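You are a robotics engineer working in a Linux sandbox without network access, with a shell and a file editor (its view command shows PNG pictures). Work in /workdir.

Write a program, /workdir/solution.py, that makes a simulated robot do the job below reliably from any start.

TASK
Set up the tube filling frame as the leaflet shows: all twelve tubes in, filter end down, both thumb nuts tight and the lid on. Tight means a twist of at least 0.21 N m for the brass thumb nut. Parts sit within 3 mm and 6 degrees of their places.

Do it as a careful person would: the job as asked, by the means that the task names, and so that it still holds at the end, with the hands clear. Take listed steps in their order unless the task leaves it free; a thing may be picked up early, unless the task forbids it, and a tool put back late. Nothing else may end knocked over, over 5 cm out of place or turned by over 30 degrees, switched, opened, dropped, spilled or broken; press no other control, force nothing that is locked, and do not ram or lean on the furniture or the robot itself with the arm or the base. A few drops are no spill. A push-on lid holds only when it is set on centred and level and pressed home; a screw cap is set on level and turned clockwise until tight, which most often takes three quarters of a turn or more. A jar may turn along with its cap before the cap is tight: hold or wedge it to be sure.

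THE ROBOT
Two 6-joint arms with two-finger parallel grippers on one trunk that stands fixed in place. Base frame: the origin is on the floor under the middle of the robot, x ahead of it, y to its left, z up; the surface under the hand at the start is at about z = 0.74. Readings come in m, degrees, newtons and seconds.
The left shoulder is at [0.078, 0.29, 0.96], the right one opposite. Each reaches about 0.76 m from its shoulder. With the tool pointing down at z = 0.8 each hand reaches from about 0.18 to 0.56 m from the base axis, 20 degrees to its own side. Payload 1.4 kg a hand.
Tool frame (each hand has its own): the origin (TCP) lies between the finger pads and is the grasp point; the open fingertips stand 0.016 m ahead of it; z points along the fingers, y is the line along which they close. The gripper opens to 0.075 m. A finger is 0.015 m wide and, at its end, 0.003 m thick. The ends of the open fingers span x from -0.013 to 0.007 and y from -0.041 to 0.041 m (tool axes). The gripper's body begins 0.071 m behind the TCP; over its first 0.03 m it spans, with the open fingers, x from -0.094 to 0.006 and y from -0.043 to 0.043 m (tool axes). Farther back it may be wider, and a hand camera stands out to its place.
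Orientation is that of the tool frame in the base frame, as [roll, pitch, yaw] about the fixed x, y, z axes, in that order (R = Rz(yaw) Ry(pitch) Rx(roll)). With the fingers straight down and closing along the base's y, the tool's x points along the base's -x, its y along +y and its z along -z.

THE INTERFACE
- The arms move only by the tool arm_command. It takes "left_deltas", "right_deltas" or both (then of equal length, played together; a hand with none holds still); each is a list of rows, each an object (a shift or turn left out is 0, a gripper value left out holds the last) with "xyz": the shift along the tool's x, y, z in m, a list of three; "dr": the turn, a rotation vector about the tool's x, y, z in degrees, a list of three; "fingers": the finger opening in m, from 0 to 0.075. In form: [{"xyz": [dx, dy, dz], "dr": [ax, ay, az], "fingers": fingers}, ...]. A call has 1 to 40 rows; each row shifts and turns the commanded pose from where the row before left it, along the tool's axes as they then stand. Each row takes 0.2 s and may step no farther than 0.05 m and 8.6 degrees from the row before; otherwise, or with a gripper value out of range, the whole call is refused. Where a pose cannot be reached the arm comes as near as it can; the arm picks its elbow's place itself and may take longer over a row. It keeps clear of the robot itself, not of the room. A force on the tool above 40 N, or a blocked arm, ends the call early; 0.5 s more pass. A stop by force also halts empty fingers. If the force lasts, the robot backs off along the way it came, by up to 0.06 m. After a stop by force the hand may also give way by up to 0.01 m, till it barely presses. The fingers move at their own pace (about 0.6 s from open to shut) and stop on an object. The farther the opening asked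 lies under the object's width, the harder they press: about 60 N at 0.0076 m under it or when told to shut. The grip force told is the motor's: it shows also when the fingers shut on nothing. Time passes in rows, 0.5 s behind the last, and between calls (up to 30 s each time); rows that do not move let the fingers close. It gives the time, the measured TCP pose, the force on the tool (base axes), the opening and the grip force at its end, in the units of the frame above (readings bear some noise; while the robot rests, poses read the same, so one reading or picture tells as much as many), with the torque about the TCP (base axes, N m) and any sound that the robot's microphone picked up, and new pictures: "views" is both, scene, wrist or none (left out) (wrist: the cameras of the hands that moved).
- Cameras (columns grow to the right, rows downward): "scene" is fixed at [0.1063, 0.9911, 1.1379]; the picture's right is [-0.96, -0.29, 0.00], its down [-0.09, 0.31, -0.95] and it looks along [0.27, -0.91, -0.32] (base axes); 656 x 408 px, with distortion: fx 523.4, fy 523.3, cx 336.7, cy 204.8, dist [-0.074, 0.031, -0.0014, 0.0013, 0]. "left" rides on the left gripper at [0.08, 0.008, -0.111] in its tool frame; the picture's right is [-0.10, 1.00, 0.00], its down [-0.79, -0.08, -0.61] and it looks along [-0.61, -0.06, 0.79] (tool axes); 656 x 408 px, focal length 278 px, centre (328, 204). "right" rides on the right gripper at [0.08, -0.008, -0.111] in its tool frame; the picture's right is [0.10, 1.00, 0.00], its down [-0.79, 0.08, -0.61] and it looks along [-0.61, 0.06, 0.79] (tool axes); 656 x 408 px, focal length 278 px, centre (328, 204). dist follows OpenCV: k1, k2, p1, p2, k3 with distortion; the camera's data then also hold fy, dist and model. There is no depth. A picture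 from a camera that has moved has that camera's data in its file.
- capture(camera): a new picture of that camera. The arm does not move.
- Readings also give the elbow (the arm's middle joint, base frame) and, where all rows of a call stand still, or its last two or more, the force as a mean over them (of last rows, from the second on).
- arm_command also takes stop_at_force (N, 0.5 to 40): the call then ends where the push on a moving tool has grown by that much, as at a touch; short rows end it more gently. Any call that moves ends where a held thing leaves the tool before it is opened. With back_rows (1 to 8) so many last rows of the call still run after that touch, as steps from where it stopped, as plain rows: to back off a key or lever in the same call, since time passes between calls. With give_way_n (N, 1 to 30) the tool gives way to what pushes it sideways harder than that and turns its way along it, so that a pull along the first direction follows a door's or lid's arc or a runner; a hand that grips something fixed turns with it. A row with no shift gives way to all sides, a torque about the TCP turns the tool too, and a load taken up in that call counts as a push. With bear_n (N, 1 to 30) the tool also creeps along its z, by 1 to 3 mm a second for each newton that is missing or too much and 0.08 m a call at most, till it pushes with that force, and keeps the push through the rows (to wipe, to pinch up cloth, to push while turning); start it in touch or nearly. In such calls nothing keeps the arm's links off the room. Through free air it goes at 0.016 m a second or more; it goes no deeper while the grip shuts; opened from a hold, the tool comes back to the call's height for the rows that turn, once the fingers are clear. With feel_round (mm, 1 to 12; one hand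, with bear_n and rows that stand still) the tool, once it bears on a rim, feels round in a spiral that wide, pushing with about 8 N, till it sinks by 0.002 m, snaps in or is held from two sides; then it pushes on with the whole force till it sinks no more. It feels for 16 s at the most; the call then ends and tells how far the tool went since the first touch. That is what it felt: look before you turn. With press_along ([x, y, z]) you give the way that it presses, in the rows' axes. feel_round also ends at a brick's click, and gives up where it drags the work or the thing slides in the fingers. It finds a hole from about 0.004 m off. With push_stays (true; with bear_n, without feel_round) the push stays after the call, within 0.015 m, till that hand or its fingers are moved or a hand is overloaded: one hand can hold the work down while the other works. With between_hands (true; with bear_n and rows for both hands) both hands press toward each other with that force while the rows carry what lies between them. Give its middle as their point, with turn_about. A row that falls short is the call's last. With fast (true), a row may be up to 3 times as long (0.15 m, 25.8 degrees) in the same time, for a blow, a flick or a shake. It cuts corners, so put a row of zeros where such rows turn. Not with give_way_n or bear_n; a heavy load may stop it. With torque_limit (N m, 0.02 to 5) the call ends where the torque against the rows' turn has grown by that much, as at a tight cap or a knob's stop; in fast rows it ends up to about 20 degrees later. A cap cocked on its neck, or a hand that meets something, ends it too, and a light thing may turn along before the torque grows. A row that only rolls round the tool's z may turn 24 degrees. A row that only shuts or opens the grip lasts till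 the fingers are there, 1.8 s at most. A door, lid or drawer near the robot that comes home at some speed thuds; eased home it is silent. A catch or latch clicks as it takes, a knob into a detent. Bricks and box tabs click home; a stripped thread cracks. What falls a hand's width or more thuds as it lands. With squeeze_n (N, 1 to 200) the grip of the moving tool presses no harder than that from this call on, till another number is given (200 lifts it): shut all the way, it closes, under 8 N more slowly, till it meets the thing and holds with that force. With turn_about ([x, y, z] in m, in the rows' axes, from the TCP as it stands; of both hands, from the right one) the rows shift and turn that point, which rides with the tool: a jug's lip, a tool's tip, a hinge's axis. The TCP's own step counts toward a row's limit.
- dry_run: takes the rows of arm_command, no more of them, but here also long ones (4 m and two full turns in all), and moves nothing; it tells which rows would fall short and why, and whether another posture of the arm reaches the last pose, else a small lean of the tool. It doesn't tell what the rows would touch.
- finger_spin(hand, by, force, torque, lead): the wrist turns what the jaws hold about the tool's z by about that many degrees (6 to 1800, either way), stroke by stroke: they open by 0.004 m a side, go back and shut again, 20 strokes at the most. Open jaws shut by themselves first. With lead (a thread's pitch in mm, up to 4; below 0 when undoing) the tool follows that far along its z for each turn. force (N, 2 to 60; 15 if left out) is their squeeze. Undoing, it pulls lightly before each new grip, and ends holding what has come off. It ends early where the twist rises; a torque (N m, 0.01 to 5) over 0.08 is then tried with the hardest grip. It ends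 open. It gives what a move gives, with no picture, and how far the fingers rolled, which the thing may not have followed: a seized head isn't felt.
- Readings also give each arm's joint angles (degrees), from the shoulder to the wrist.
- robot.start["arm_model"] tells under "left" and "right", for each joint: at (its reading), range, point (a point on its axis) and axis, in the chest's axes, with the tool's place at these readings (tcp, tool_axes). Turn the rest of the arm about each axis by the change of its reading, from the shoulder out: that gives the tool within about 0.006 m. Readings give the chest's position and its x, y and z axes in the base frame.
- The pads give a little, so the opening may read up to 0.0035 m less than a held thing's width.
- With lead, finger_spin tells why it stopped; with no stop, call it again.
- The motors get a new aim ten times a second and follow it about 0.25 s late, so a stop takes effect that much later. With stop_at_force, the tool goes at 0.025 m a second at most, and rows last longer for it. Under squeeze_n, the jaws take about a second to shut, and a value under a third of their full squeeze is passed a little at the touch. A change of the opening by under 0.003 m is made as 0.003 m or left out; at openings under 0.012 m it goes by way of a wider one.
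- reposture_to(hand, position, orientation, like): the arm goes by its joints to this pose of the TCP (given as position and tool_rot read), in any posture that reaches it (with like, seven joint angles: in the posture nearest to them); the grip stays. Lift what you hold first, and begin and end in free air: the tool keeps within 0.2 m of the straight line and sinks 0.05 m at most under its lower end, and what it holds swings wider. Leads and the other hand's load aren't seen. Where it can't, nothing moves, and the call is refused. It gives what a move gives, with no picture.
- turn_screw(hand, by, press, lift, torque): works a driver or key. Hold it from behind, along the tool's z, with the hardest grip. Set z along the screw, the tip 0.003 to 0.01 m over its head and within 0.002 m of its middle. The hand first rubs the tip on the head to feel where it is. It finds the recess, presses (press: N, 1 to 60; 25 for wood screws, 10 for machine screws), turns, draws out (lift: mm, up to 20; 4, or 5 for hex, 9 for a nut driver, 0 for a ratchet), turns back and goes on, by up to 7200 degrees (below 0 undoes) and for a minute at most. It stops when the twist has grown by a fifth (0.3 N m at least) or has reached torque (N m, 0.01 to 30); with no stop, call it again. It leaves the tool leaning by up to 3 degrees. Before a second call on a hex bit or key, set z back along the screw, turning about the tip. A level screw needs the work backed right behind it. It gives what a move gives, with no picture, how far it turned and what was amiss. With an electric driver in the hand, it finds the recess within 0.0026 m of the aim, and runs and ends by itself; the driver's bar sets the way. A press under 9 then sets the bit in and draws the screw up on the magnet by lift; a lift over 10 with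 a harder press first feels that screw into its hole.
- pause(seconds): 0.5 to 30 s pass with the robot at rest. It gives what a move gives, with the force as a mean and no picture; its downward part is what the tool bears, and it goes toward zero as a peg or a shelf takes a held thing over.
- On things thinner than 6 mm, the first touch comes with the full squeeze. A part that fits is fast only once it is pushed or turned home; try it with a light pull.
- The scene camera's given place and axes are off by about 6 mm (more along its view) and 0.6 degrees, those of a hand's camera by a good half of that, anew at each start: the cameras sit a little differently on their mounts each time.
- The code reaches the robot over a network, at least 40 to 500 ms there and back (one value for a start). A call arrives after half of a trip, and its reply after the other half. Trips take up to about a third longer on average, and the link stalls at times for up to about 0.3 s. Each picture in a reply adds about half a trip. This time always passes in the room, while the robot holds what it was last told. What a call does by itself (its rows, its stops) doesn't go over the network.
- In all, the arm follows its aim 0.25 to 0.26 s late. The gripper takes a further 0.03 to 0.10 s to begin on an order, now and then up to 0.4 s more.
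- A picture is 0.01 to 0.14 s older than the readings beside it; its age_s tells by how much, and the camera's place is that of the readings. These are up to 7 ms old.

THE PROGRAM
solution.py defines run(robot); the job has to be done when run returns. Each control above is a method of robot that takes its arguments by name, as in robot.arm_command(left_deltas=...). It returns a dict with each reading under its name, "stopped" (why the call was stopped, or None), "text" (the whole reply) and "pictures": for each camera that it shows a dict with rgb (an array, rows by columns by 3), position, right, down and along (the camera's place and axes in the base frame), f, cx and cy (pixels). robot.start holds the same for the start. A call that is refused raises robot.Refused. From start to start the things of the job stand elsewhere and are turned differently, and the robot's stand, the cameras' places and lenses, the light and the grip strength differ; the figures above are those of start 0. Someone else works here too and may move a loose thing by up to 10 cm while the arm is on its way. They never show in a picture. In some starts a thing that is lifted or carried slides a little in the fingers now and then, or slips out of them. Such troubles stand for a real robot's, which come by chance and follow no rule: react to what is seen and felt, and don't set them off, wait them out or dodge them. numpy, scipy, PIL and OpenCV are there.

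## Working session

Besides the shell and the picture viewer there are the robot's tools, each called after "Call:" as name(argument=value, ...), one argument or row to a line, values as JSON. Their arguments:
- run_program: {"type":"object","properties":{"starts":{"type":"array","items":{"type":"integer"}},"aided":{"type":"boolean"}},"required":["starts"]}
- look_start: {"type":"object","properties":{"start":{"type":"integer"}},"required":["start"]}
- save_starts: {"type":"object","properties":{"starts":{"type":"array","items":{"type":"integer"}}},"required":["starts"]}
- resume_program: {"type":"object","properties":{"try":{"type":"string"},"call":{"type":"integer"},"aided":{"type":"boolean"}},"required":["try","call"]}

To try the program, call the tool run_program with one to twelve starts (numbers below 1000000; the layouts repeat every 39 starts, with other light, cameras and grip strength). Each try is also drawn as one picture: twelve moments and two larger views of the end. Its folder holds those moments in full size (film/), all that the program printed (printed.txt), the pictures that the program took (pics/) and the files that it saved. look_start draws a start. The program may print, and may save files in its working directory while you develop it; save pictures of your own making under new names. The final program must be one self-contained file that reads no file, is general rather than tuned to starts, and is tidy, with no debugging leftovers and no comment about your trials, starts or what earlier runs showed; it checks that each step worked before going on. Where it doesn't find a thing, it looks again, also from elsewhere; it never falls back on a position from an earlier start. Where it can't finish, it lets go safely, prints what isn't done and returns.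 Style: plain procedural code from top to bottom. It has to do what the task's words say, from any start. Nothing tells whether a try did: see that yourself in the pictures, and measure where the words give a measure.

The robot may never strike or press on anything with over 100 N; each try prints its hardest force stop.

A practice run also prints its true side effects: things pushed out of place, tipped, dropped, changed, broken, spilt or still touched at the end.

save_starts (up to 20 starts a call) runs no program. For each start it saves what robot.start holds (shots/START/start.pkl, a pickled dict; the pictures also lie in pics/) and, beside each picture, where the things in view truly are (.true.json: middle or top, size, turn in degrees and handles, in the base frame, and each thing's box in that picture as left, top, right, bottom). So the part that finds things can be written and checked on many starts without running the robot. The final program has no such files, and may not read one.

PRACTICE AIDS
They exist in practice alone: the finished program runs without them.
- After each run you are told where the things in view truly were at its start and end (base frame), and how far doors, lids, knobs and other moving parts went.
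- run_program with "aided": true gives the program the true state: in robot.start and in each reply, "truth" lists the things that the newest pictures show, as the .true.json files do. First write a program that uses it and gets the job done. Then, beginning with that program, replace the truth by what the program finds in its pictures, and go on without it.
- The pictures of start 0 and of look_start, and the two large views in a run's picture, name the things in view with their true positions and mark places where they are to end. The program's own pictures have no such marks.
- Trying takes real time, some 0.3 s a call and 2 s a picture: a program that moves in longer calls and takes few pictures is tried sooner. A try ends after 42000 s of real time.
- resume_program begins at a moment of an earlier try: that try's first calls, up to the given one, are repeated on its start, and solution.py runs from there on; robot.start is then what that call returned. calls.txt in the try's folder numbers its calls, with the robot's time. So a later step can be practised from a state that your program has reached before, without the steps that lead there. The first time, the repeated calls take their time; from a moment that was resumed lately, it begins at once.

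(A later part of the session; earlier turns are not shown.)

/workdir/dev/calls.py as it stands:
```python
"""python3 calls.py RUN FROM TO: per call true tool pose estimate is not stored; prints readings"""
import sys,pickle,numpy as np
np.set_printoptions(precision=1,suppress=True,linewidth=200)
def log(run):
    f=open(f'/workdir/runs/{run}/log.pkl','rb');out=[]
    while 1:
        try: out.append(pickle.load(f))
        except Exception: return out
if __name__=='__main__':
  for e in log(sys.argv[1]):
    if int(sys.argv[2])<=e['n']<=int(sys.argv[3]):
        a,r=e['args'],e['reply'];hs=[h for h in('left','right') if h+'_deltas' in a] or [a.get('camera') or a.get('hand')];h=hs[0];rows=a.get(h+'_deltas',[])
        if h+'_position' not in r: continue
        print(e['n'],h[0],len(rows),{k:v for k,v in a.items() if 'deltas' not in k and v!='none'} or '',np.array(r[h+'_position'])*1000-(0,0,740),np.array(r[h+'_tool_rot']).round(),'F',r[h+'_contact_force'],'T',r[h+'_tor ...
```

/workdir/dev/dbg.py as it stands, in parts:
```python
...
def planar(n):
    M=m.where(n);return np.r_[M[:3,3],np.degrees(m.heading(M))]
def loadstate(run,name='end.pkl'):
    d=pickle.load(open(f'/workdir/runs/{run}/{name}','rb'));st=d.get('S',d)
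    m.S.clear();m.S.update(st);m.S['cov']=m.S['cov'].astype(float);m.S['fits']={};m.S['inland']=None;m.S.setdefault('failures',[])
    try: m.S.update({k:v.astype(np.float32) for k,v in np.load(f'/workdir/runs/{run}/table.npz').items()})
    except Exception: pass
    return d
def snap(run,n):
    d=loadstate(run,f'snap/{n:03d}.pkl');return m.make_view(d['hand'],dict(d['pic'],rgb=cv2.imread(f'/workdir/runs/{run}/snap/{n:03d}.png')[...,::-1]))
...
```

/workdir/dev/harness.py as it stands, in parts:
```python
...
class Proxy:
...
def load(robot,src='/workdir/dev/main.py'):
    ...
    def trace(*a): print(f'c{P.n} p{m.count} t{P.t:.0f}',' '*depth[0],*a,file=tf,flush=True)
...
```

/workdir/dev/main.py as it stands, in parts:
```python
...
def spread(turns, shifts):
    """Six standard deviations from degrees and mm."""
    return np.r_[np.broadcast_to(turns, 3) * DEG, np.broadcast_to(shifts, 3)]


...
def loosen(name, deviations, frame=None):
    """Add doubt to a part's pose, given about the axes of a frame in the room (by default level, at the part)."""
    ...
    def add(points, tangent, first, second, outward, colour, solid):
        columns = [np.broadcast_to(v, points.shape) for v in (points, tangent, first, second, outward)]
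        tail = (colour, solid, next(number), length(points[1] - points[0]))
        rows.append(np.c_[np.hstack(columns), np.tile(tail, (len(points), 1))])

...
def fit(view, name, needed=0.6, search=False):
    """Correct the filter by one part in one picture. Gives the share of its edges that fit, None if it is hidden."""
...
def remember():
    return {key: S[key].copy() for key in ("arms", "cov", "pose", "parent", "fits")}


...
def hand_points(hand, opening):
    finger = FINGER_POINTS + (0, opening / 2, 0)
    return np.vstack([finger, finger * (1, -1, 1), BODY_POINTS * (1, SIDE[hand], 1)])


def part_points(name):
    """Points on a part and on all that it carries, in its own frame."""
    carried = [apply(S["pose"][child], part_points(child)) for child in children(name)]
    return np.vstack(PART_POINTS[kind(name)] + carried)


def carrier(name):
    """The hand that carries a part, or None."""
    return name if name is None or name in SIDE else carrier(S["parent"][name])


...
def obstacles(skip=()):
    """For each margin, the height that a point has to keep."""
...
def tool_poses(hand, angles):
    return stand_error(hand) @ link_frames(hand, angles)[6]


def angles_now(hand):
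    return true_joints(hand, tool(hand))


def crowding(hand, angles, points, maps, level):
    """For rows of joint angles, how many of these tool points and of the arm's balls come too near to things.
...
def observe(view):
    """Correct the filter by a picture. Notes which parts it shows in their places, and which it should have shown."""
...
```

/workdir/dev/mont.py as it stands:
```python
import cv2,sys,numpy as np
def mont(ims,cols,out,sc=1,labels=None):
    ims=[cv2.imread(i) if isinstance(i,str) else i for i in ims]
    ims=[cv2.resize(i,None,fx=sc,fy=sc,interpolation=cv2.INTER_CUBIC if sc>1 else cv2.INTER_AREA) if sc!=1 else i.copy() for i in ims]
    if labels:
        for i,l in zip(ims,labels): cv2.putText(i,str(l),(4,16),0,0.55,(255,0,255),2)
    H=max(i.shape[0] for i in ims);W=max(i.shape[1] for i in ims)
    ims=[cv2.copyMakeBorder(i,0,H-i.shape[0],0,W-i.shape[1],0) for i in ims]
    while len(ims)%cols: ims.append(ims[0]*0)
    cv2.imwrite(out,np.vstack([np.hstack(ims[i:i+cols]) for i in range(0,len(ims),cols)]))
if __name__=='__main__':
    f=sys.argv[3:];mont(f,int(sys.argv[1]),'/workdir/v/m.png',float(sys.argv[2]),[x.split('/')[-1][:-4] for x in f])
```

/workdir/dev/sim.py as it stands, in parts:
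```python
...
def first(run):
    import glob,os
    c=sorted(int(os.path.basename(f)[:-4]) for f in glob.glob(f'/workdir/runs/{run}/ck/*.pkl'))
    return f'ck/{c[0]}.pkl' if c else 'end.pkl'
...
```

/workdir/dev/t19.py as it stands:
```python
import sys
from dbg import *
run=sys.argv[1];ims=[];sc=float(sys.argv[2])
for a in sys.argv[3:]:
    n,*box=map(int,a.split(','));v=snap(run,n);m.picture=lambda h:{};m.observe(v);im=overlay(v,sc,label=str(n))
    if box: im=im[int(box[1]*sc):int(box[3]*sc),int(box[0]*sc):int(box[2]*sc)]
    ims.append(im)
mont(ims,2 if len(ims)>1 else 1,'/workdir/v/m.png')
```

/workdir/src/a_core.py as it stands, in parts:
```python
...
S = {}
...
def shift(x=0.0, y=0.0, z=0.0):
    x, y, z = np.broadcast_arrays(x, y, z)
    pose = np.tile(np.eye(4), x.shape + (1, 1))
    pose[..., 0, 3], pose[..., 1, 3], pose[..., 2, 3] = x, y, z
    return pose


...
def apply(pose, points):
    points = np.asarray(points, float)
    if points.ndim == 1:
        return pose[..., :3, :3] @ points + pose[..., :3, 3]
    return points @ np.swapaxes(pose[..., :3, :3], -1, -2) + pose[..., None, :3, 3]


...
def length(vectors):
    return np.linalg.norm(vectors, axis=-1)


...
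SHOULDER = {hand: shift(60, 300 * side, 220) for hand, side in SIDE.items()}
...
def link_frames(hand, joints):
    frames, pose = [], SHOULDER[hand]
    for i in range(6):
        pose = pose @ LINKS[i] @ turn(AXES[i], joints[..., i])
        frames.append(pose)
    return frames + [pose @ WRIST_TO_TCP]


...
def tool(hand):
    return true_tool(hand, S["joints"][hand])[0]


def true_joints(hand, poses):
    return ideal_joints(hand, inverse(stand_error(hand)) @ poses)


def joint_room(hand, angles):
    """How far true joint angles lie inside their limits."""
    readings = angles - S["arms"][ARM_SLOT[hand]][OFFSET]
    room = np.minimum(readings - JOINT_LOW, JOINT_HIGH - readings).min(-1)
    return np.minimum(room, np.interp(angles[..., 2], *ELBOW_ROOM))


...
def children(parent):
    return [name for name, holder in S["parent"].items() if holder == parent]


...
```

View /workdir/v/m.png

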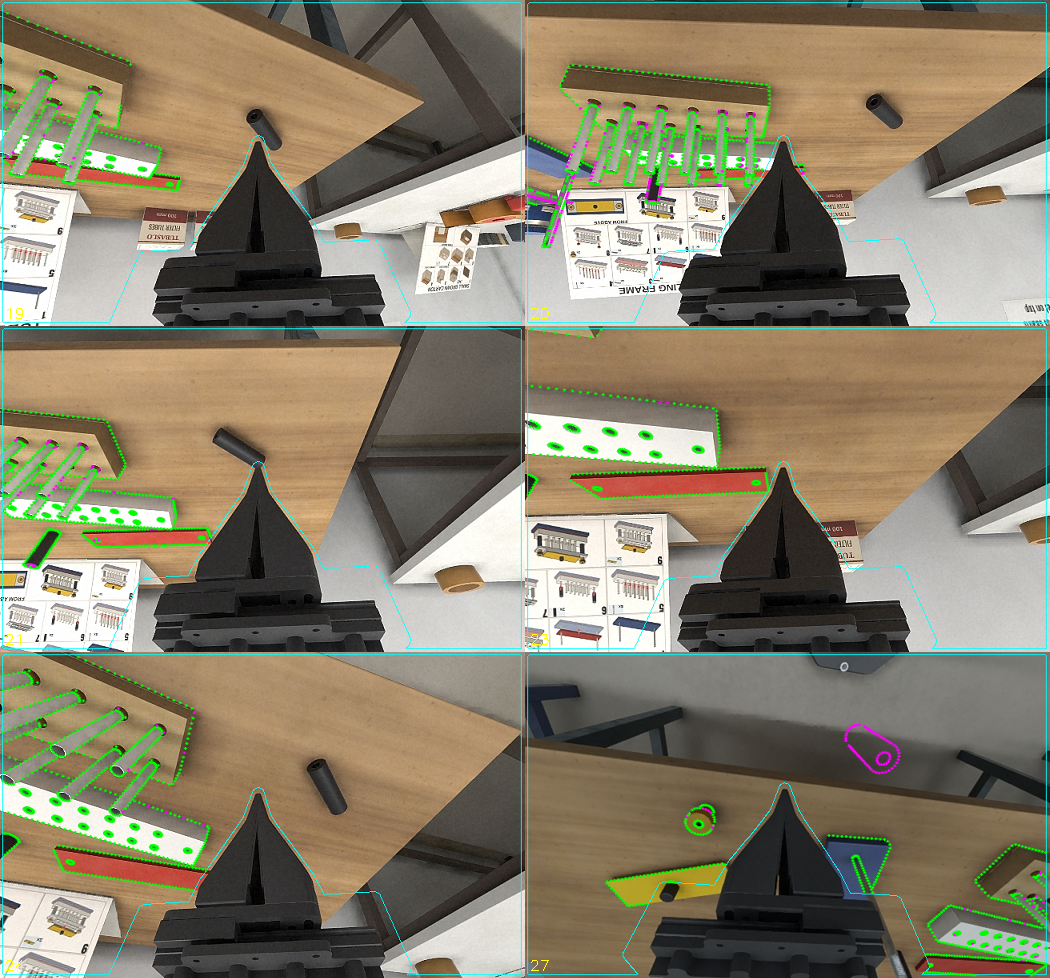

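View /workdir/runs/050_start1026/film.png

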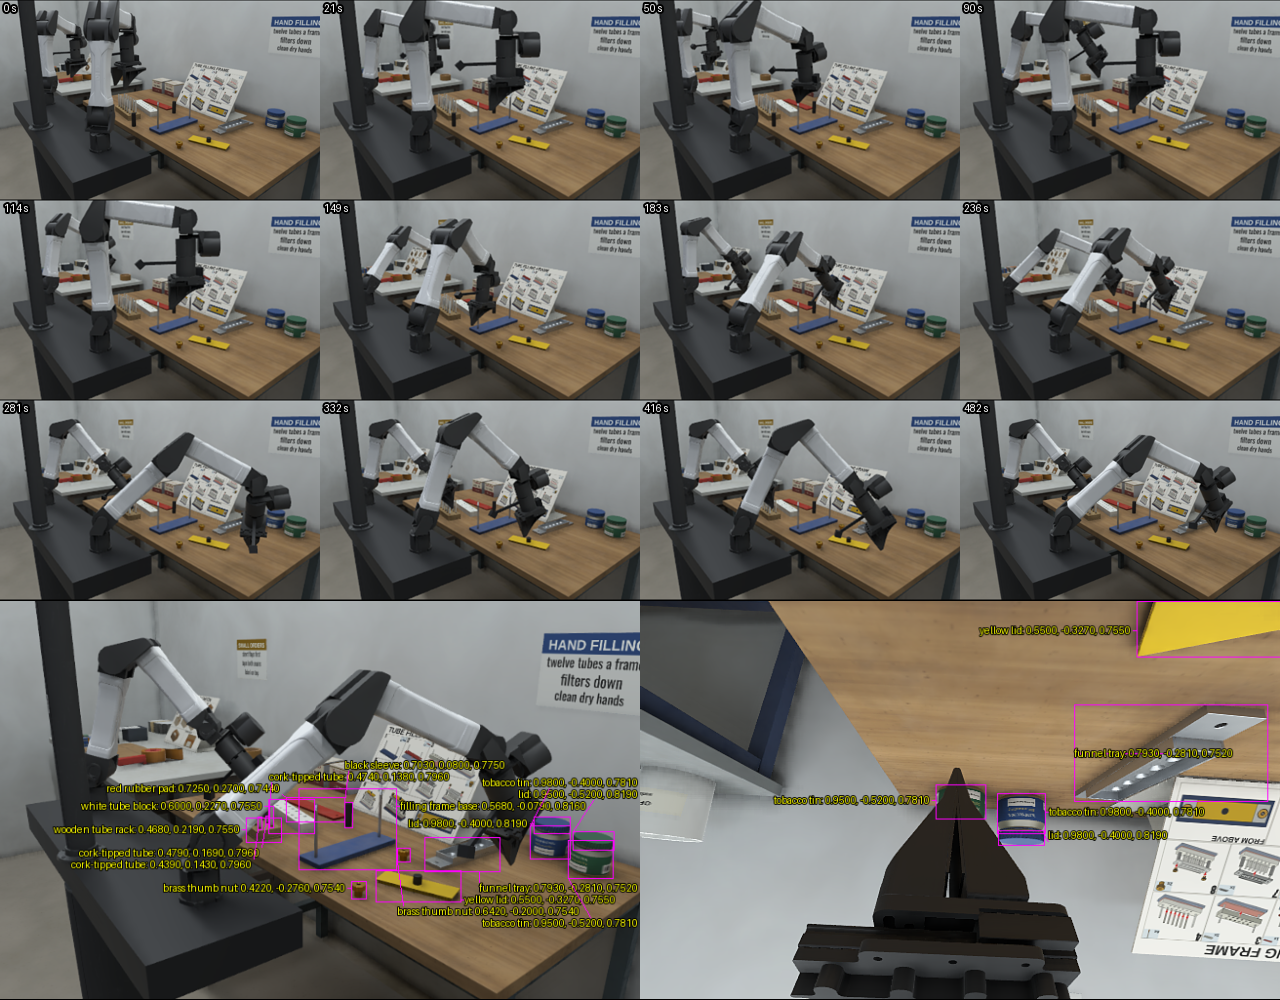

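```bash
cd /workdir/runs; for d in 03[3-9]* 04* 050*; do [ -f $d/trace.txt ] || continue; awk -v d=$d '/ pick /{n++;last=$6" "$7} /held thing left the tool; the commanded|has slipped out/ && !/PRINT/ && (/!/ || /slipped/){print d,$1,"lift",n,last,(/thud/?"thud":"")}' $d/trace.txt; done; ls -d 03[3-9]* 04* 050* | wc -l
```

```text
035_start202 c91 lift 2 pad <-47,0,19> 
036_start198 c26 lift 1 lid (<0,0,28>,<0,0,28>) 
037_start215 c729 lift 19 nut 1 
037_start232 c180 lift 4 block (<27,-0,23>,<27,-0,23>) 
039_start221 c24 lift 1 nut 1 
039_start226 c103 lift 1 nut 1 
040_start204 c793 lift 21 lid (<-3,3,30>,<-3,3,30>) 
041_start218 c49 lift 2 block (<-1,0,23>,<-1,0,23>) thud
041_start219 c538 lift 21 nut 2 
041_start223 c92 lift 1 pad (<2,0,18>,<2,0,18>) 
041_start223 c653 lift 20 nut 2 
043_start449 c23 lift 1 lid (<-1,-2,28>,<-1,-2,28>) 
045_start250 c704 lift 21 lid (<0,2,28>,<0,2,28>) 
045_start256 c181 lift 5 pad (<60,-0,19>,<60,-0,19>) 
047_start313 c59 lift 1 pad (<-62,0,19>,<-62,0,19>) 
047_start318 c892 lift 22 lid (<-1,3,30>,<-1,3,30>) thud
047_start326 c846 lift 21 nut 2 
048_start336 c91 lift 3 pad (<-59,0,18>,<-59,0,18>) 
049_start338 c796 lift 20 lid (<-1,5,30>,<-1,5,30>) 
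049_start343 c872 lift 21 nut 2 
049_start343 c877 lift 21 nut 2 
049_start343 c881 lift 21 nut 2 
049_start344 c583 lift 18 tray (<-3,0,20>,<-3,0,20>) 
049_start344 c615 lift 20 nut 1 thud
049_start349 c693 lift 18 lid (<-0,-5,30>,<-0,-5,30>) 
049_start357 c25 lift 1 lid (<2,-1,28>,<2,-1,28>) 
050_start1016 c118 lift 4 block (<2,0,22>,<2,0,22>) 
050_start1026 c26 lift 1 sleeve 1 thud
050_start1047 c527 lift 19 nut 1 
144
```

```bash
cd /workdir/dev; export PYTHONPATH=.:$PYTHONPATH; grep -n "block" ../runs/050_start1039/trace.txt | grep -v "see . [0-9]* bad: [^h]*$" | cut -c1-150 | head -24; python3 calls.py 050_start1039 183 195; python3 t19.py 050_start1039 0.8 49 50 51 52 53 58
```

```text
95:c184 p49 t425  persist advance block
96:c184 p49 t425   pick left block (<2,-1,25>,<2,-1,25>)
98:c189 p50 t437    grip left block
100:c192 p51 t442     see l 13 bad: s2 t11  held block ok [616.2 417.5 111.5]
101:c192 p51 t442   put_in_frame left block
102:c194 p52 t453     see l 3 bad:   held block ok [401.   72.8 179.2]
103:c194 p52 t453    watch_over left block <0,0,24>
104:c195 p53 t458      see r 14 bad: block t1 t5  held block BAD [401.3  72.3 179.3]
105:c196 p53 t460    thread left block <0,0,24>
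106:c199 p54 t462      see l 3 bad:   held block ok [405.6  69.4 153.7]
107:c199 p54 t462     watch_over left block <0,0,24>
108:c200 p55 t462       see r 13 bad: block t1 tray  held block BAD [405.6  69.4 153.7]
109:c202 p56 t464      see l 3 bad:   held block ok [405.4  69.1 154.8]
110:c202 p56 t464      err block [0.2 0.5 3.3] side 1.1 top 3.7 F [ 5.5 -1.1 -4.6]
111:c203 p57 t467      see l 3 bad:   held block ok [405.5  66.9 140. ]
112:c203 p57 t467     watch_over left block <0,0,24>
113:c204 p58 t467       see r 13 bad: block tray  held block BAD [405.5  66.9 140. ]
114:c204 p58 t467      err block [  1.5  -1.3 -11.6] side 2.8 top -0.6 F [ 4.8 -0.1  3.2]
115:c208 p59 t473      see l 3 bad:   held block ok [406.5  68.9 155.5]
116:c208 p59 t473     watch_over left block <0,0,24>
117:c209 p60 t473       see r 13 bad: block t5 t8 tray  held block BAD [406.5  68.9 155.5]
118:c211 p61 t474      see l 3 bad:   held block ok [404.8  70.2 154.5]
119:c217 p62 t479      see l 3 bad:   held block ok [405.7  68.9 154. ]
120:c219 p63 t480      see l 3 bad:   held block ok [405.4  68.7 154.8]
183 l 4  [416.1 116.5  59. ] [180.  20.  87.] F [0.9, 0.2, 0.4] T [0.04, 0.0, -0.02] o75.1 0.1 
184 l 7 {'views': 'wrist'} [416.2 117.7 119. ] [-180.   20.   87.] F [-0.1, 0.3, -2.9] T [0.06, -0.02, 0.04] o75.1 0.2 
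185 l 21 {'views': 'wrist'} [599.7 400.8 116.7] [170.   1.  97.] F [-8.9, -1.1, -1.7] T [-0.02, -0.05, 0.04] o75.1 0.0 
186 l 10  [598.3 399.4  40.5] [171.   0.  97.] F [-7.1, -0.8, 1.8] T [-0.07, 0.04, -0.02] o75.1 0.0 
187 l 1  [603.1 401.7  43.5] [170.   0.  97.] F [-9.9, -1.2, 1.2] T [-0.01, 0.0, 0.0] o75.1 0.0 
188 l 1  [601.4 400.6  41.8] [170.   0.  97.] F [9.4, 0.6, -1.9] T [-0.01, 0.04, 0.02] o75.1 0.0 
189 l 7  [599.4 399.7  28.1] [170.   1.  97.] F [-5.5, -0.6, -0.4] T [0.03, 0.04, -0.01] o75.1 0.1 
190 l 6 {'squeeze_n': 200} [598.3 400.4  28.7] [170.   1.  97.] F [6.2, 0.2, 1.5] T [0.02, 0.23, -0.08] o56.3 58.1 
191 l 5  [609.4 401.6  57.8] [167.   0.  97.] F [1.5, 0.3, -6.4] T [0.16, -0.06, -0.05] o56.2 56.7 
192 l 7 {'views': 'wrist'} [618.5 404.  139. ] [164.  -0.  97.] F [-7.0, -0.1, -5.4] T [0.14, -0.08, -0.02] o56.2 57.0 
193 r 23  [ 228.  -440.3  274.1] [-179.   -1.  147.] F [-3.0, 1.5, -2.4] T [-0.09, 0.02, -0.02] o0.0 44.4 
194 l 25 {'views': 'wrist'} [400.6  56.2 206.5] [176.   2.  87.] F [-4.4, 3.2, -5.7] T [0.09, -0.03, -0.08] o56.2 56.6 
195 r 19 {'views': 'wrist'} [219.  -81.  241.5] [-178.   36. -108.] F [2.3, 1.6, 1.0] T [-0.07, 0.02, -0.04] o0.0 44.1 
```

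View /workdir/v/m.png

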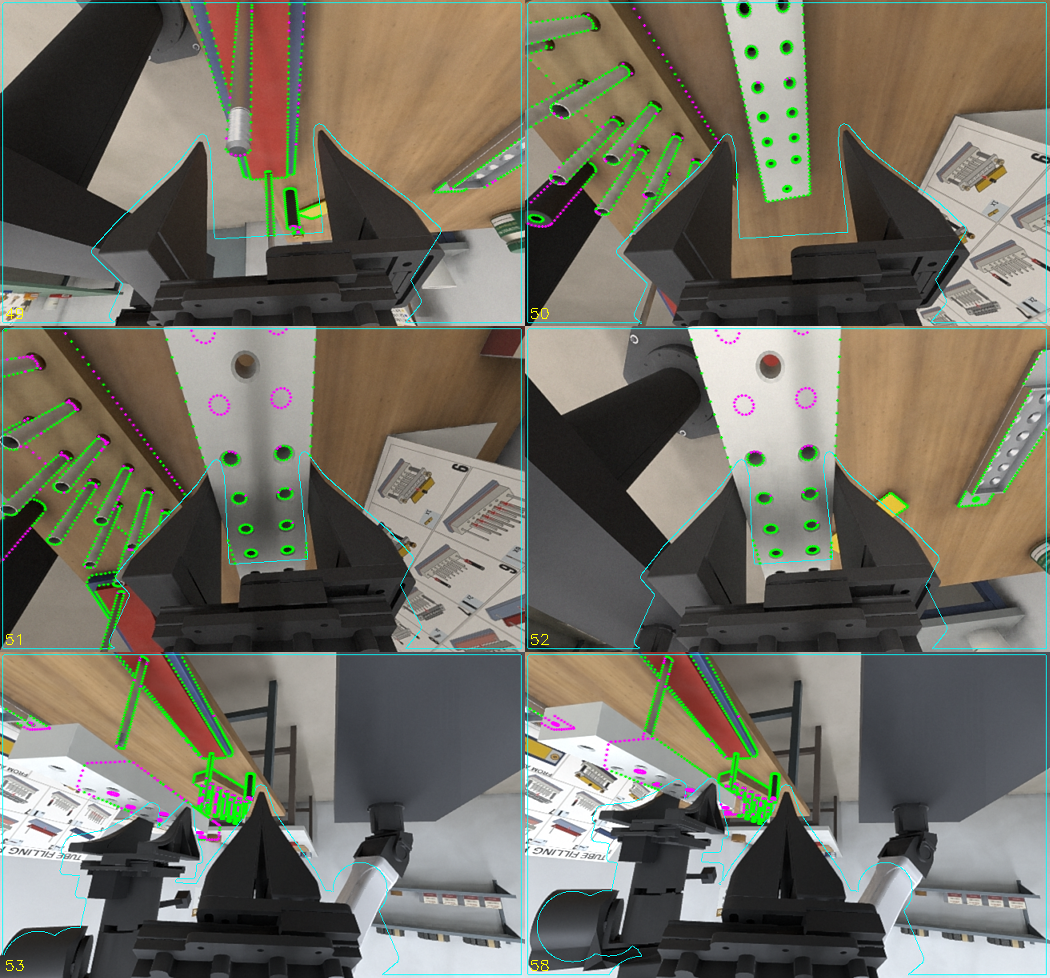

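```bash
cd /workdir/dev; export PYTHONPATH=.:$PYTHONPATH; grep -n -E "RAISE|!|put_on_table|tow |detect|search" ../runs/050_start1052/trace.txt | cut -c1-150 | head -24; python3 calls.py 050_start1052 186 206; python3 t19.py 050_start1052 0.8 60 62 63 64 65 59
```

```text
8:c24 p18 t94    put_on_table left block {} #550
13:c29 p20 t112    tow base 112 [-0.3  1. ] #21
18:c37 p21 t131        ! stopped in row 3 (left hand): the force on the tool passed its limit at 40 N 
19:c37 p21 t131      RAISE stopped in row 3 (left hand): the force on the tool passed its limit a
23:c40 p21 t137    tow base 112 [-0.3  1. ] #21
31:c63 p23 t179    tow base 112 [-0.3  1. ] #17
37:c86 p25 t218     detect ({}) block [307.6 145.3] 130 ()
44:c87 p26 t223    tow base 112 [-0.7  0.7] #15
53:c107 p28 t260    tow pad 112 [-1.  0.] #15
118:c198 p63 t406   put_on_table right block {}
123:c206 p65 t428    RAISE no free way for the left hand
126:c206 p65 t428    RAISE no free air over the left hand's goal
129:c206 p65 t428    RAISE no free air over the left hand's goal
132:c206 p65 t428    RAISE no free air over the left hand's goal
135:c206 p65 t428    RAISE no free air over the left hand's goal
138:c206 p65 t428    RAISE no free air over the left hand's goal
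141:c206 p65 t428    RAISE no free air over the left hand's goal
144:c206 p65 t428    RAISE no free air over the left hand's goal
186 l 7 {'views': 'wrist'} [411.1 358.  104.9] [177.   7. -81.] F [0.7, 0.4, -2.2] T [0.1, -0.03, 0.05] o75.1 0.1 
187 r 12 {'views': 'wrist'} [303.5 113.2 141.1] [-173.   43.  -89.] F [2.0, 3.7, -0.2] T [-0.08, 0.06, -0.08] o74.8 0.0 
188 r 13  [304.7 112.6  38.8] [-173.   44.  -88.] F [-0.5, 0.2, 2.4] T [-0.03, 0.0, 0.02] o74.8 0.1 
189 r 1  [304.2 115.6  38. ] [-173.   44.  -88.] F [-1.7, -3.6, 0.9] T [-0.03, 0.02, 0.01] o74.8 0.1 
190 r 1  [303.4 115.5  38.1] [-173.   44.  -88.] F [1.9, 0.9, -1.0] T [-0.02, -0.04, 0.03] o74.8 0.0 
191 r 7  [301.1 111.4  21. ] [-174.   43.  -89.] F [-0.3, -0.4, 3.5] T [-0.03, 0.05, 0.03] o74.8 0.1 
192 r 1  [302.9 114.2  22.8] [-173.   44.  -88.] F [-2.5, -3.9, 1.7] T [-0.04, -0.01, 0.03] o74.8 0.0 
193 r 6 {'squeeze_n': 200} [302.5 115.1  23.5] [-173.   44.  -88.] F [-0.3, -1.5, 5.2] T [-0.14, 0.21, 0.14] o56.3 53.8 
194 r 5  [309.  124.4  53.7] [-171.   46.  -87.] F [0.9, 2.5, -6.1] T [-0.13, 0.04, 0.0] o56.3 53.2 
195 r 9 {'views': 'wrist'} [316.2 133.1 177.8] [-168.   49.  -84.] F [-0.1, 0.5, -7.0] T [-0.09, -0.04, -0.06] o56.3 53.7 
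197 l 8  [474.7 486.8 240. ] [-155.   -5.  -56.] F [1.5, 0.5, -1.7] T [0.03, 0.09, -0.07] o75.1 0.1 
198 l 20 {'views': 'wrist'} [178.4 323.  287.9] [ 178.   34. -176.] F [1.2, 1.3, 2.4] T [-0.06, -0.04, 0.01] o0.0 41.8 
199 r 16 {'views': 'wrist'} [534.1  92.6 128.6] [-178.   47.  -97.] F [-9.3, -6.2, -4.1] T [-0.19, 0.1, -0.07] o56.3 53.5 
200 r 12  [533.2  91.5  43.1] [-179.   46.  -98.] F [2.3, 2.8, -2.6] T [-0.14, 0.11, 0.03] o56.3 53.6 
201 r 2  [534.8  90.7  40.5] [-178.   47.  -98.] F [-3.1, -1.9, -1.7] T [-0.15, 0.11, -0.03] o56.3 53.5 
202 r 1  [532.6  90.   36.2] [-179.   46.  -98.] F [0.9, 2.0, -2.2] T [-0.15, 0.1, -0.01] o56.3 54.1 
203 r 6  [530.6  90.1  24.3] [-179.   46.  -98.] F [-3.5, -2.7, -2.5] T [-0.12, 0.1, 0.06] o56.3 53.4 
204 r 4  [537.1  94.4  27.1] [-176.   48.  -96.] F [2.8, 0.8, -1.1] T [-0.09, 0.0, 0.01] o75.1 0.2 
205 r 8 {'views': 'wrist'} [532.   88.5  87.7] [-179.   45.  -98.] F [1.5, 0.7, -1.2] T [0.09, -0.02, -0.01] o75.1 0.0 
206 r 25  [ 223.9 -428.   266.7] [179.  -3. 147.] F [3.0, -2.3, 2.0] T [0.04, -0.09, 0.04] o75.1 0.0 
```

View /workdir/v/m.png

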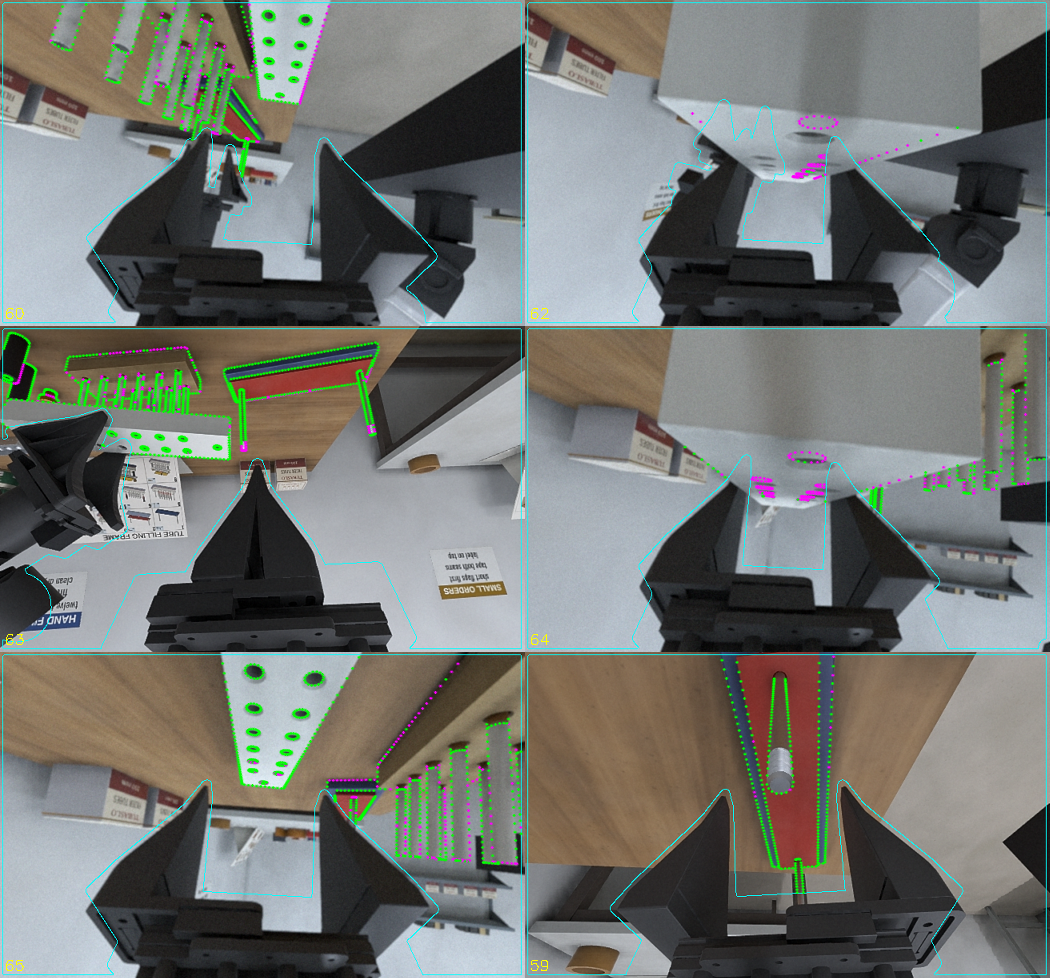

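```bash
cd /workdir/dev; export PYTHONPATH=.:$PYTHONPATH; cat > t94.py <<'E'
from dbg import *
for run in('050_start1052','050_start1039'):
    loadstate(run);h='left';a=m.angles_now(h);P=m.tool(h);maps=m.obstacles();pts=np.vstack([m.hand_points(h,m.S['opening'][h])]+[m.apply(m.S['pose'][n],m.part_points(n)) for n in m.children(h)])
    print(run,P[:3,3],np.degrees(a),'room',np.degrees(m.joint_room(h,a)))
    for dz in (0,8,16,32,64):
        A=m.true_joints(h,m.shift(0,0,dz)@P)[None];pl=m.apply(m.tool_poses(h,A),pts);w=(m.link_frames(h,A)[4]-m.SHOULDER[h])[:,:2,3]
        print(dz,np.degrees(A[0]),'room %.1f'%np.degrees(m.joint_room(h,A[0])),'atsh',((m.length(pl[...,:2]-m.SHOULDER[h][:2,3])<95)&(pl[...,2]<290)).sum(),'fold %.0f'%(w[0]@(np.cos(A[0,0]),np.sin(A[0,0]))),[int(m.crowding(h,A,pts,maps,l)[0]) for l in(0,1,2)])
E
python3 t94.py; python3 calls.py 050_start1052 29 47; python3 calls.py 050_start1039 234 237; sed -n '/^def joint_room/,/^def /p' ../src/a_core.py
```

```text
050_start1052 [184.56 321.82 292.42] [ 11.27 -52.7  124.74  72.43   2.8    3.73] room 9.61473006452142
0 [ 11.27 -52.7  124.74  72.43   2.8    3.73] room 9.6 atsh 0 fold 68 [1, 1, 1]
8 [ 11.28 -51.69 122.56  73.59   2.81   3.74] room 8.5 atsh 0 fold 68 [1, 1, 1]
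16 [ 11.3  -50.66 120.36  74.76   2.81   3.75] room 7.3 atsh 0 fold 68 [1, 1, 1]
32 [ 11.32 -48.55 115.86  77.16   2.83   3.77] room 4.9 atsh 0 fold 68 [1, 1, 1]
64 [ 11.37 -44.07 106.39  82.15   2.86   3.81] room -0.1 atsh 0 fold 68 [1, 1, 1]
050_start1039 [404.39  64.37 172.73] [-42.84  48.5   54.52  85.04  -8.87  52.9 ] room 1.029014333491508
0 [-42.84  48.5   54.52  85.04  -8.87  52.9 ] room 1.0 atsh 0 fold 460 [2, 12, 67]
8 [-42.82  48.61  52.51  86.94  -8.87  52.92] room -0.9 atsh 0 fold 460 [2, 6, 47]
16 [-42.81  48.82  50.32  88.92  -8.88  52.94] room -2.9 atsh 0 fold 460 [0, 6, 37]
32 [-42.77  49.61  45.23  93.21  -8.88  52.97] room -7.1 atsh 0 fold 460 [0, 0, 16]
64 [-42.71  54.19  29.23 104.62  -8.89  53.03] room -18.6 atsh 0 fold 460 [0, 0, 0]
29 l 8 {'views': 'wrist'} [301.6 150.8 100. ] [-178.   -3.   88.] F [0.4, -0.3, -3.3] T [0.01, 0.0, 0.02] o74.8 0.1 
30 l 2  [301.8 150.4 107.7] [-178.   -3.   88.] F [-0.8, -0.7, -2.3] T [0.02, -0.05, 0.02] o74.8 0.2 
31 l 21 {'views': 'wrist'} [579.2  41.4 192.6] [178.  33. 148.] F [-8.4, 4.4, -1.7] T [0.0, 0.08, -0.09] o32.5 0.0 
32 l 12  [600.1  31.5  95.9] [178.  33. 149.] F [1.0, -1.1, 1.7] T [0.01, 0.03, -0.06] o32.5 0.1 
33 l 6  [601.2  30.6  85.2] [178.  33. 148.] F [1.3, 0.2, 1.9] T [0.05, 0.04, 0.06] o32.5 0.0 
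34 l 6 {'squeeze_n': 200} [600.5  30.2  83.2] [178.  33. 148.] F [-2.2, 0.9, 1.6] T [-0.04, -0.16, 0.07] o7.8 54.0 
35 l 6  [601.2  29.8  89.9] [178.  34. 148.] F [6.1, -3.9, -16.4] T [0.14, -0.12, 0.13] o7.8 54.3 
36 l 6  [601.9  28.6  98.7] [178.  34. 147.] F [7.8, -6.1, -22.9] T [0.49, -0.23, 0.11] o7.8 54.1 
37 l 6  [595.5  33.   87.3] [179.  32. 148.] F [-9.1, 4.1, -10.9] T [0.09, -0.12, 0.05] o7.8 53.9 stopped in row 3 (left hand): the force 
38 l 4  [593.1  33.5  83.9] [179.  31. 148.] F [1.4, -0.8, 0.3] T [-0.01, -0.01, 0.02] o31.6 0.1 
39 l 9  [573.6  43.5 202.8] [178.  33. 147.] F [1.0, 0.3, -2.2] T [-0.06, -0.01, 0.0] o31.6 0.1 
40 r 2  [ 228.8 -438.4  270.7] [-179.   -0.  145.] F [0.4, -0.5, -1.1] T [-0.02, 0.0, 0.01] o0.0 0.2 
41 l 6 {'views': 'wrist'} [577.7  43.3 201.2] [178.  34. 134.] F [-0.4, 0.1, 1.2] T [0.01, 0.0, 0.06] o31.6 0.0 
42 l 13  [596.4  33.4  99.8] [179.  33. 135.] F [1.3, -0.1, 0.9] T [-0.01, 0.05, -0.05] o31.6 0.1 
43 l 1  [594.5  33.   98.3] [179.  33. 135.] F [7.4, -2.4, -0.1] T [-0.01, 0.02, -0.05] o31.6 0.0 
44 l 7  [592.9  32.7  87.4] [179.  33. 135.] F [2.6, -0.9, 0.4] T [0.06, 0.02, 0.0] o31.6 0.1 
45 l 1  [593.8  33.7  84.8] [179.  33. 135.] F [1.2, -1.0, 1.6] T [0.05, 0.03, 0.01] o31.6 0.1 
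46 l 6 {'squeeze_n': 200} [592.8  33.   83.4] [179.  33. 136.] F [-10.4, 5.0, 0.7] T [0.0, -0.35, -0.1] o7.5 53.9 
47 l 6  [594.5  31.7  96.1] [178.  33. 135.] F [-9.1, 1.0, -18.5] T [0.45, -0.44, -0.02] o7.8 54.1 
235 l 12 {'views': 'wrist'} [403.5  53.1 169.4] [178. -10.  87.] F [3.6, -4.2, 5.6] T [-0.7, 0.12, -0.08] o56.0 55.4 
237 l 5  [402.9  56.6 176.4] [178. -10.  87.] F [-3.9, 2.3, -5.4] T [0.07, 0.03, 0.0] o56.0 55.6 
def joint_room(hand, angles):
    """How far true joint angles lie inside their limits."""
    readings = angles - S["arms"][ARM_SLOT[hand]][OFFSET]
    room = np.minimum(readings - JOINT_LOW, JOINT_HIGH - readings).min(-1)
    return np.minimum(room, np.interp(angles[..., 2], *ELBOW_ROOM))


def readings_at(hand, angles):
```

```bash
cd /workdir; sed -n '/^def outline(/,/^def fit(/p' src/b_see.py | sed '/^def coarse_step/,/^def match/{/^def match/!d}'; sed -n '/^def trial_share/,$p' src/b_see.py; grep -n "^def " src/b_see.py | tr '\n' ' '; sed -n '/^SOLIDS/,/^}/p' src/*.py
```

```text
def outline(view, name, pose, blockers):
    """The visible edge points of a part whose pose is given in the camera's frame."""
    eye = inverse(pose)[:3, 3]
    table = edge_rows(name, eye)
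    points = apply(pose, table[:, :3])
    if name not in SIDE:
        seen = (points[:, 2] > 45) & ~view["mask"][pixel_index(view, project(view, points))]
        seen[seen] = ~hidden(blockers, points[seen], 10 * PARTS.index(name) + table[seen, 16])
        table, points = table[seen], points[seen]
    planes = np.cross(table[:, 3:6], table[:, :3] - eye)
    planes *= np.sign((planes * table[:, 12:15]).sum(1))[:, None]
    normals = planes @ pose[:2, :3].T
    scale = view["focal"] / points[:, 2]
    slopes = planes * (scale / (length(normals) + 1e-9))[:, None]
    return dict(local=table[:, :3], points=points, pixels=project(view, points), normals=unit(normals), scale=scale,
                slopes=np.c_[np.cross(table[:, :3], slopes), slopes], colour=table[:, 15].astype(int),
                edge=table[:, 17].astype(int), weight=np.minimum(1, table[:, 18] * scale / 3))


def sample(image, pixels):
    pixels = pixels.astype(np.float32)
    return cv2.remap(image, pixels[..., 0], pixels[..., 1], cv2.INTER_CUBIC, borderMode=cv2.BORDER_REPLICATE)


def find_edges(view, line, reach):
    """How far along its normal each edge point has a step from its colour, and whether it has one."""
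    steps = np.arange(-reach - 2, reach + 2.01, 0.5)
    pixels = line["pixels"][:, None] + steps[:, None] * line["normals"][:, None]
    along = line["normals"][:, None, ::-1] * (-0.8, 0.8)
    profile = np.mean([sample(view["rgb"], pixels + k * along) for k in (-1, 0, 1)], 0).clip(0, 255)
    linear = (profile / 255) ** 2.2
    slope = length(linear[:, 4:-2] - linear[:, 2:-4])
    contrast = length(profile[:, 6:-2] - profile[:, 2:-6])
    colour = view["maps"][(line["colour"][:, None], *pixel_index(view, pixels))]
    fall = np.where(line["colour"][:, None] == ANY, 0.3, colour[:, :-8] - colour[:, 8:])
    fall = np.maximum(fall, 0.15 * colour[:, :-8] * (line["colour"][:, None] == PAPER))
    peak = (slope[:, 1:-1] >= slope[:, 2:]) & (slope[:, 1:-1] > slope[:, :-2]) & (contrast > 10) & (fall > 0.05)
    score = peak * np.minimum(contrast, 60) * np.minimum(fall, 0.5) * np.exp(-(steps[4:-4] / reach) ** 2)
    rows, best = np.arange(len(score)), score.argmax(1)
    before, middle, after = (slope[rows, best + k] for k in range(3))
    offsets = steps[4:-4][best] + 0.25 * (before - after) / np.minimum(before - 2 * middle + after, -1e-9)
    found = score.max(1) > 0
    return np.where(found, offsets, 0), found


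def relative(view, name):
    """A part's pose in the camera's frame, and how that depends on the filter's state."""
    camera, camera_jacobian = true_camera(view)
    pose, jacobian = where_with_jacobian(name)
    return inverse(camera) @ pose, adjoint(inverse(pose)) @ (jacobian - camera_jacobian)


def match(view, name, pose, covariance, step, blockers, reaches):
    """Lay a part's edges on those in the picture. Gives its shift, what that tells, and the share that fits."""
    for reach in reaches:
        line = outline(view, name, pose @ to_pose(step), blockers)
        if line["weight"].sum() < 5:
            return step, None, 0.0
        offsets, found = find_edges(view, line, reach)
        found &= (line["colour"] != ANY) | (reach < 5)
        slopes, errors, start = line["slopes"], offsets, step
        members = line["edge"] == np.unique(line["edge"])[:, None]
        firmness = 1 / (0.2 ** 2 + (0.15 * line["scale"].mean()) ** 2)
        for tolerance in (reach / 2, reach / 3, reach / 4):
            weights = found * line["weight"] / 0.4 ** 2 / (1 + (errors / tolerance) ** 2) ** 2
            sums = (members * weights) @ slopes
            weighted = slopes.T * weights - (sums.T / (members @ weights + firmness)) @ (members * weights)
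            information = weighted @ slopes
            step = covariance @ np.linalg.solve(np.eye(6) + information @ covariance,
                                                weighted @ (offsets + slopes @ start))
            errors = offsets - slopes @ (step - start)
    return step, information, fitting_share(line, found & (abs(errors) < 1.0))


def fitting_share(line, fitting):
    """The share of a part's edges that fit; low also where those fail that hold it against one way of sliding."""
    weights = line["weight"] * np.where(line["colour"] == ANY, 0.5, 1)
    slopes = line["slopes"][:, 2:5] * (1 / 80, 1, 1) / line["scale"][:, None]
    kept, whole = (2 * np.eye(3) + (slopes.T * each) @ slopes for each in (weights * fitting, weights))
    return min(weights @ fitting / weights.sum(), 1.6 * np.linalg.eigvals(np.linalg.solve(whole, kept)).real.min())


def fit(view, name, needed=0.6, search=False):
def trial_share(views, name):
    """Fit a part and what it carries to pictures. The rack would also fit a hole aside, but for its last two tubes."""
    shares = {member: [] for member in family(name)[::-1]}
    for view in views:
        if len(views) > 1:
            revisit(view)
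        for member, found in shares.items():
            found += [share for share in [fit(view, member)] if share is not None]
    worst = sorted(np.mean(found) for member, found in shares.items() if found and member in TUBES)[:2]
    return min(np.mean(sum(shares.values(), []) or [0]), 0.35 + np.mean(worst) if worst and name == "rack" else 1)


def detect(views, name, near=(520, 50), radius=720, rests=()):
    """Search pictures for a part on the table, upright or in one of these rests, and take it into the filter."""
    best = (0, remember())
    if name == "rack" and name not in S["pose"]:
        set_pose(name, None, flat(-2000, 0), on_table(1, 1))
        for tube, (x, y) in zip(TUBES, RACK_HOLES):
            set_pose(tube, name, where(name) @ shift(x, y, 6), spread((0.3, 0.3, 1), 0.3))
    prepared = remember()
    for rest, pose in itertools.product([np.eye(4), *rests], candidates(views, name, near, radius)):
        lying = rest[2, 2] < 1
        if lying and best[0] > 0.85:
            break
        set_pose(name, None, pose @ rest, on_table(12 if lying else 3, 6 if len(views) == 1 else 4))
        share = trial_share(sorted(views, key=lambda view: length(view["camera"][:3, 3] - pose[:3, 3])), name)
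        share -= 0.05 * lying
        if share > max(best[0], 0.7 if name == "rack" else 0.78 if len(views) == 1 else 0.55):
            best = (share, remember())
        S.update({key: value.copy() for key, value in prepared.items()})
    S.update(best[1])
    return best[0]


14:def corners(low, high): 18:def hand_pieces(hand, opening): 27:def arm_balls(hand, angles): 35:def ramp(values, low, high): 39:def wood_tone(view, tones): 53:def colour_maps(view): 69:def project(view, points): 74:def robot_mask(view): 92:def make_view(hand, picture): 101:def note_camera(view): 105:def pixel_index(view, pixels): 110:def edge_table(part): 144:def face_table(part): 159:def occluders(camera): 171:def hidden(blockers, points, owners): 180:def edge_rows(name, eye): 211:def outline(view, name, pose, blockers): 230:def sample(image, pixels): 235:def find_edges(view, line, reach): 256:def relative(view, name): 263:def coarse_step(view, lines, pose, covariance): 288:def match(view, name, pose, covariance, step, blockers, reaches): 310:def fitting_share(line, fitting): 318:def fit(view, name, needed=0.6, search=False): 348:def shrink(cross, covariance, information): 353:def revisit(view): 359:def solve_afresh(views, prior, play): 384:def remember(): 388:def probes(name): 400:def tube_probes(places, gaps): 405:def known_pixels(view, skip): 420:def colour_score(views, masks, tries, colour, inside, around, wood_share=0.0): 436:def candidates(views, name, near, radius): 479:def trial_share(views, name): 491:def detect(views, name, near=(520, 50), radius=720, rests=()): SOLIDS = {
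    "base": [("box", BLUE, 0, 0, 134.7, 39.4, 0.8, 14.5)] + [("rod", ANY, x, 0, 4, 4, 15, 149.6) for x in POSTS],
    "pad": [("box", RED, 0, 0, 128, 28, 0.5, 8)],
    "block": [("box", PALE, 0, 0, 128, 28, 0.6, 30)],
    "rack": [("box", ANY, 0, 0, 100, 37, 0, 29.5)],
    "tube": [("rod", PAPER, 0, 0, 3.92, 3.92, 30, 100), ("rod", CORK, 0, 0, 3.92, 3.92, 0, 30)],
    "sleeve": [("rod", BLACK, 0, 0, 11, 11, 0.3, 71)],
    "tray": [("plate", PALE, 0, 0, 127.8, 27.6, 0, 8.5)]
    + [("wall", PALE, 0, y, 88, 1.4, 9, 22.4) for y in (-26.4, 26.4)]
    + [("wall", ANY, x, 0, 1.2, 25, 9, 22.4) for x in (-86.2, 86.2)],
    "nut": [("rod", BRASS, 0, 0, 14.25, 14.25, 16, 27), ("rod", BRASS, 0, 0, 9, 9, 0, 16)],
    "lid": [("plate", YELLOW, 0, 0, 88, 28, 0, 10), ("rod", BLACK, 0, 0, 9.9, 9.9, 10, 29.3)],
}
```

```bash
cd /workdir/dev; export PYTHONPATH=.:$PYTHONPATH OMP_NUM_THREADS=1
cat > t95.py <<'E'
"""how far the rack has moved by the program's own estimate"""
import sys,glob,os,sim
from dbg import *
out=[]
for d in sorted(sum([glob.glob(f'/workdir/runs/{p}*') for p in sys.argv[1:]],[])):
    run=os.path.basename(d)
    if not os.path.exists(d+'/end.pkl'): continue
    loadstate(run,sim.first(run));a=planar('rack');loadstate(run)
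    if 'rack' not in m.S['pose']: out.append(run[-4:]+' lost');continue
    b=planar('rack');dd=m.length((b-a)[:2])
    if dd>4: out.append(f'{run[-4:]} {dd:.0f}mm {(b[3]-a[3]+90)%180-90:.0f}deg')
print(out)
E
python3 t95.py 045 047 048 049 050
cat > t96.py <<'E'
"""shares of held long parts at shifts along their length"""
import sys,glob,os
from dbg import *
m.picture=lambda h:{};R=[]
for d in sorted(sum([glob.glob(f'/workdir/runs/{p}*') for p in sys.argv[2:]],[])):
    run=os.path.basename(d);seen=set()
    for l in open(d+'/trace.txt'):
        if ' see ' in l and any(f'held {k} ' in l for k in ('block','tray','pad')):
            n=int(l.split()[1][1:]);v=snap(run,n);name=(m.children('left')+m.children('right'))[0];own=v['hand']==m.carrier(name)
            if (name,own) in seen: continue
            seen.add((name,own));m.observe(v);b=m.remember();res=[]
            for x in (-84,-56,-28,0,28,56,84):
                m.S.update({k:w.copy() for k,w in b.items()});m.S['pose'][name]=m.S['pose'][name]@m.shift(x);m.loosen(name,m.spread(1,2));res.append(m.fit(v,name,search=True) or 0)
            R.append((run,n,name,own,v['shares'][name] or 0,res))
pickle.dump(R,open(sys.argv[1],'wb'))
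E
(python3 t96.py /tmp/r1.pkl 048 049 &) ; python3 t96.py /tmp/r2.pkl 047 050; sleep 5; python3 - <<'E'
import pickle,numpy as np
np.set_printoptions(precision=2,suppress=True,linewidth=170)
R=pickle.load(open('/tmp/r1.pkl','rb'))+pickle.load(open('/tmp/r2.pkl','rb'))
for k in('pad','block','tray'):
  for own in(True,False):
    r=[x for x in R if x[2]==k and x[3]==own];s=np.array([x[4] for x in r]);A=np.array([x[5] for x in r]);alt=np.delete(A,3,1).max(1)
    print(k,own,len(r),'share',np.percentile(s,[0,5,25,50]),'median by shift',np.median(A,0),'alt>=.6: %.2f'%(alt>=.6).mean(),'margin',np.percentile(s-alt,[0,5,25,50]),[(x[0][-4:],x[1]) for x,a in zip(r,alt) if a>x[4]+.03 and a>.6])
print([x for x in R if '1039' in x[0] and x[2]=='block'])
E
```

```text
pad True 46 share [0.55 0.81 0.85 0.88] median by shift [0.37 0.32 0.38 0.88 0.47 0.56 0.49] alt>=.6: 0.89 margin [-0.13 -0.11  0.08  0.18] [('t355', 38), ('t314', 31), ('1034', 43), ('1043', 29), ('1049', 24)]
pad False 46 share [0.73 0.85 0.91 0.94] median by shift [0.41 0.37 0.38 0.95 0.4  0.3  0.35] alt>=.6: 0.54 margin [-0.06  0.06  0.18  0.31] [('t323', 30)]
block True 46 share [0.13 0.87 0.95 0.97] median by shift [0.75 0.85 0.96 0.97 0.95 0.84 0.75] alt>=.6: 0.98 margin [-0.22 -0.01  0.    0.  ] [('1039', 51)]
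block False 46 share [0.42 0.55 0.72 0.84] median by shift [0.33 0.4  0.44 0.8  0.4  0.41 0.36] alt>=.6: 0.33 margin [-0.27  0.07  0.15  0.25] [('1039', 53)]
tray True 42 share [0.44 0.49 0.79 0.92] median by shift [0.53 0.44 0.71 0.92 0.74 0.56 0.54] alt>=.6: 0.88 margin [-0.29 -0.17  0.03  0.06] [('t353', 186), ('t326', 205), ('t345', 204), ('1016', 192), ('1047', 198)]
tray False 42 share [0.   0.64 0.79 0.88] median by shift [0.39 0.43 0.46 0.84 0.48 0.4  0.39] alt>=.6: 0.45 margin [0.   0.06 0.21 0.3 ] []
[('050_start1039', 51, 'block', True, np.float64(0.7353848210532933), [np.float64(0.4180327868852459), np.float64(0.5507194748956851), np.float64(0.6636070554028619), np.float64(0.7403987300283759), np.float64(0.7875804446323202), np.float64(0.9530260627504734), np.float64(0.7455233218342425)]), ('050_start1039', 53, 'block', False, np.float64(0.48583551432692307), [np.float64(0.43946565802506105), np.float64(0.4351047943022763), np.float64(0.46758230465079775), np.float64(0.4542067452390667), np.float64(0.5311385885938561), np.float64(0.758368529221699), np.float64(0.4990530160849246)])]Traceback (most recent call last):
  File "/workdir/dev/t95.py", line 8, in <module>
    loadstate(run,sim.first(run));a=planar('rack');loadstate(run)
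                                    ~~~~~~^^^^^^^^
  File "/workdir/dev/dbg.py", line 18, in planar
    M=m.where(n);return np.r_[M[:3,3],np.degrees(m.heading(M))]
  File "/workdir/dev/main.py", line 253, in where
    return where(S["parent"][name]) @ S["pose"][name]
                 ~~~~~~~~~~~^^^^^^
KeyError: 'rack'
```

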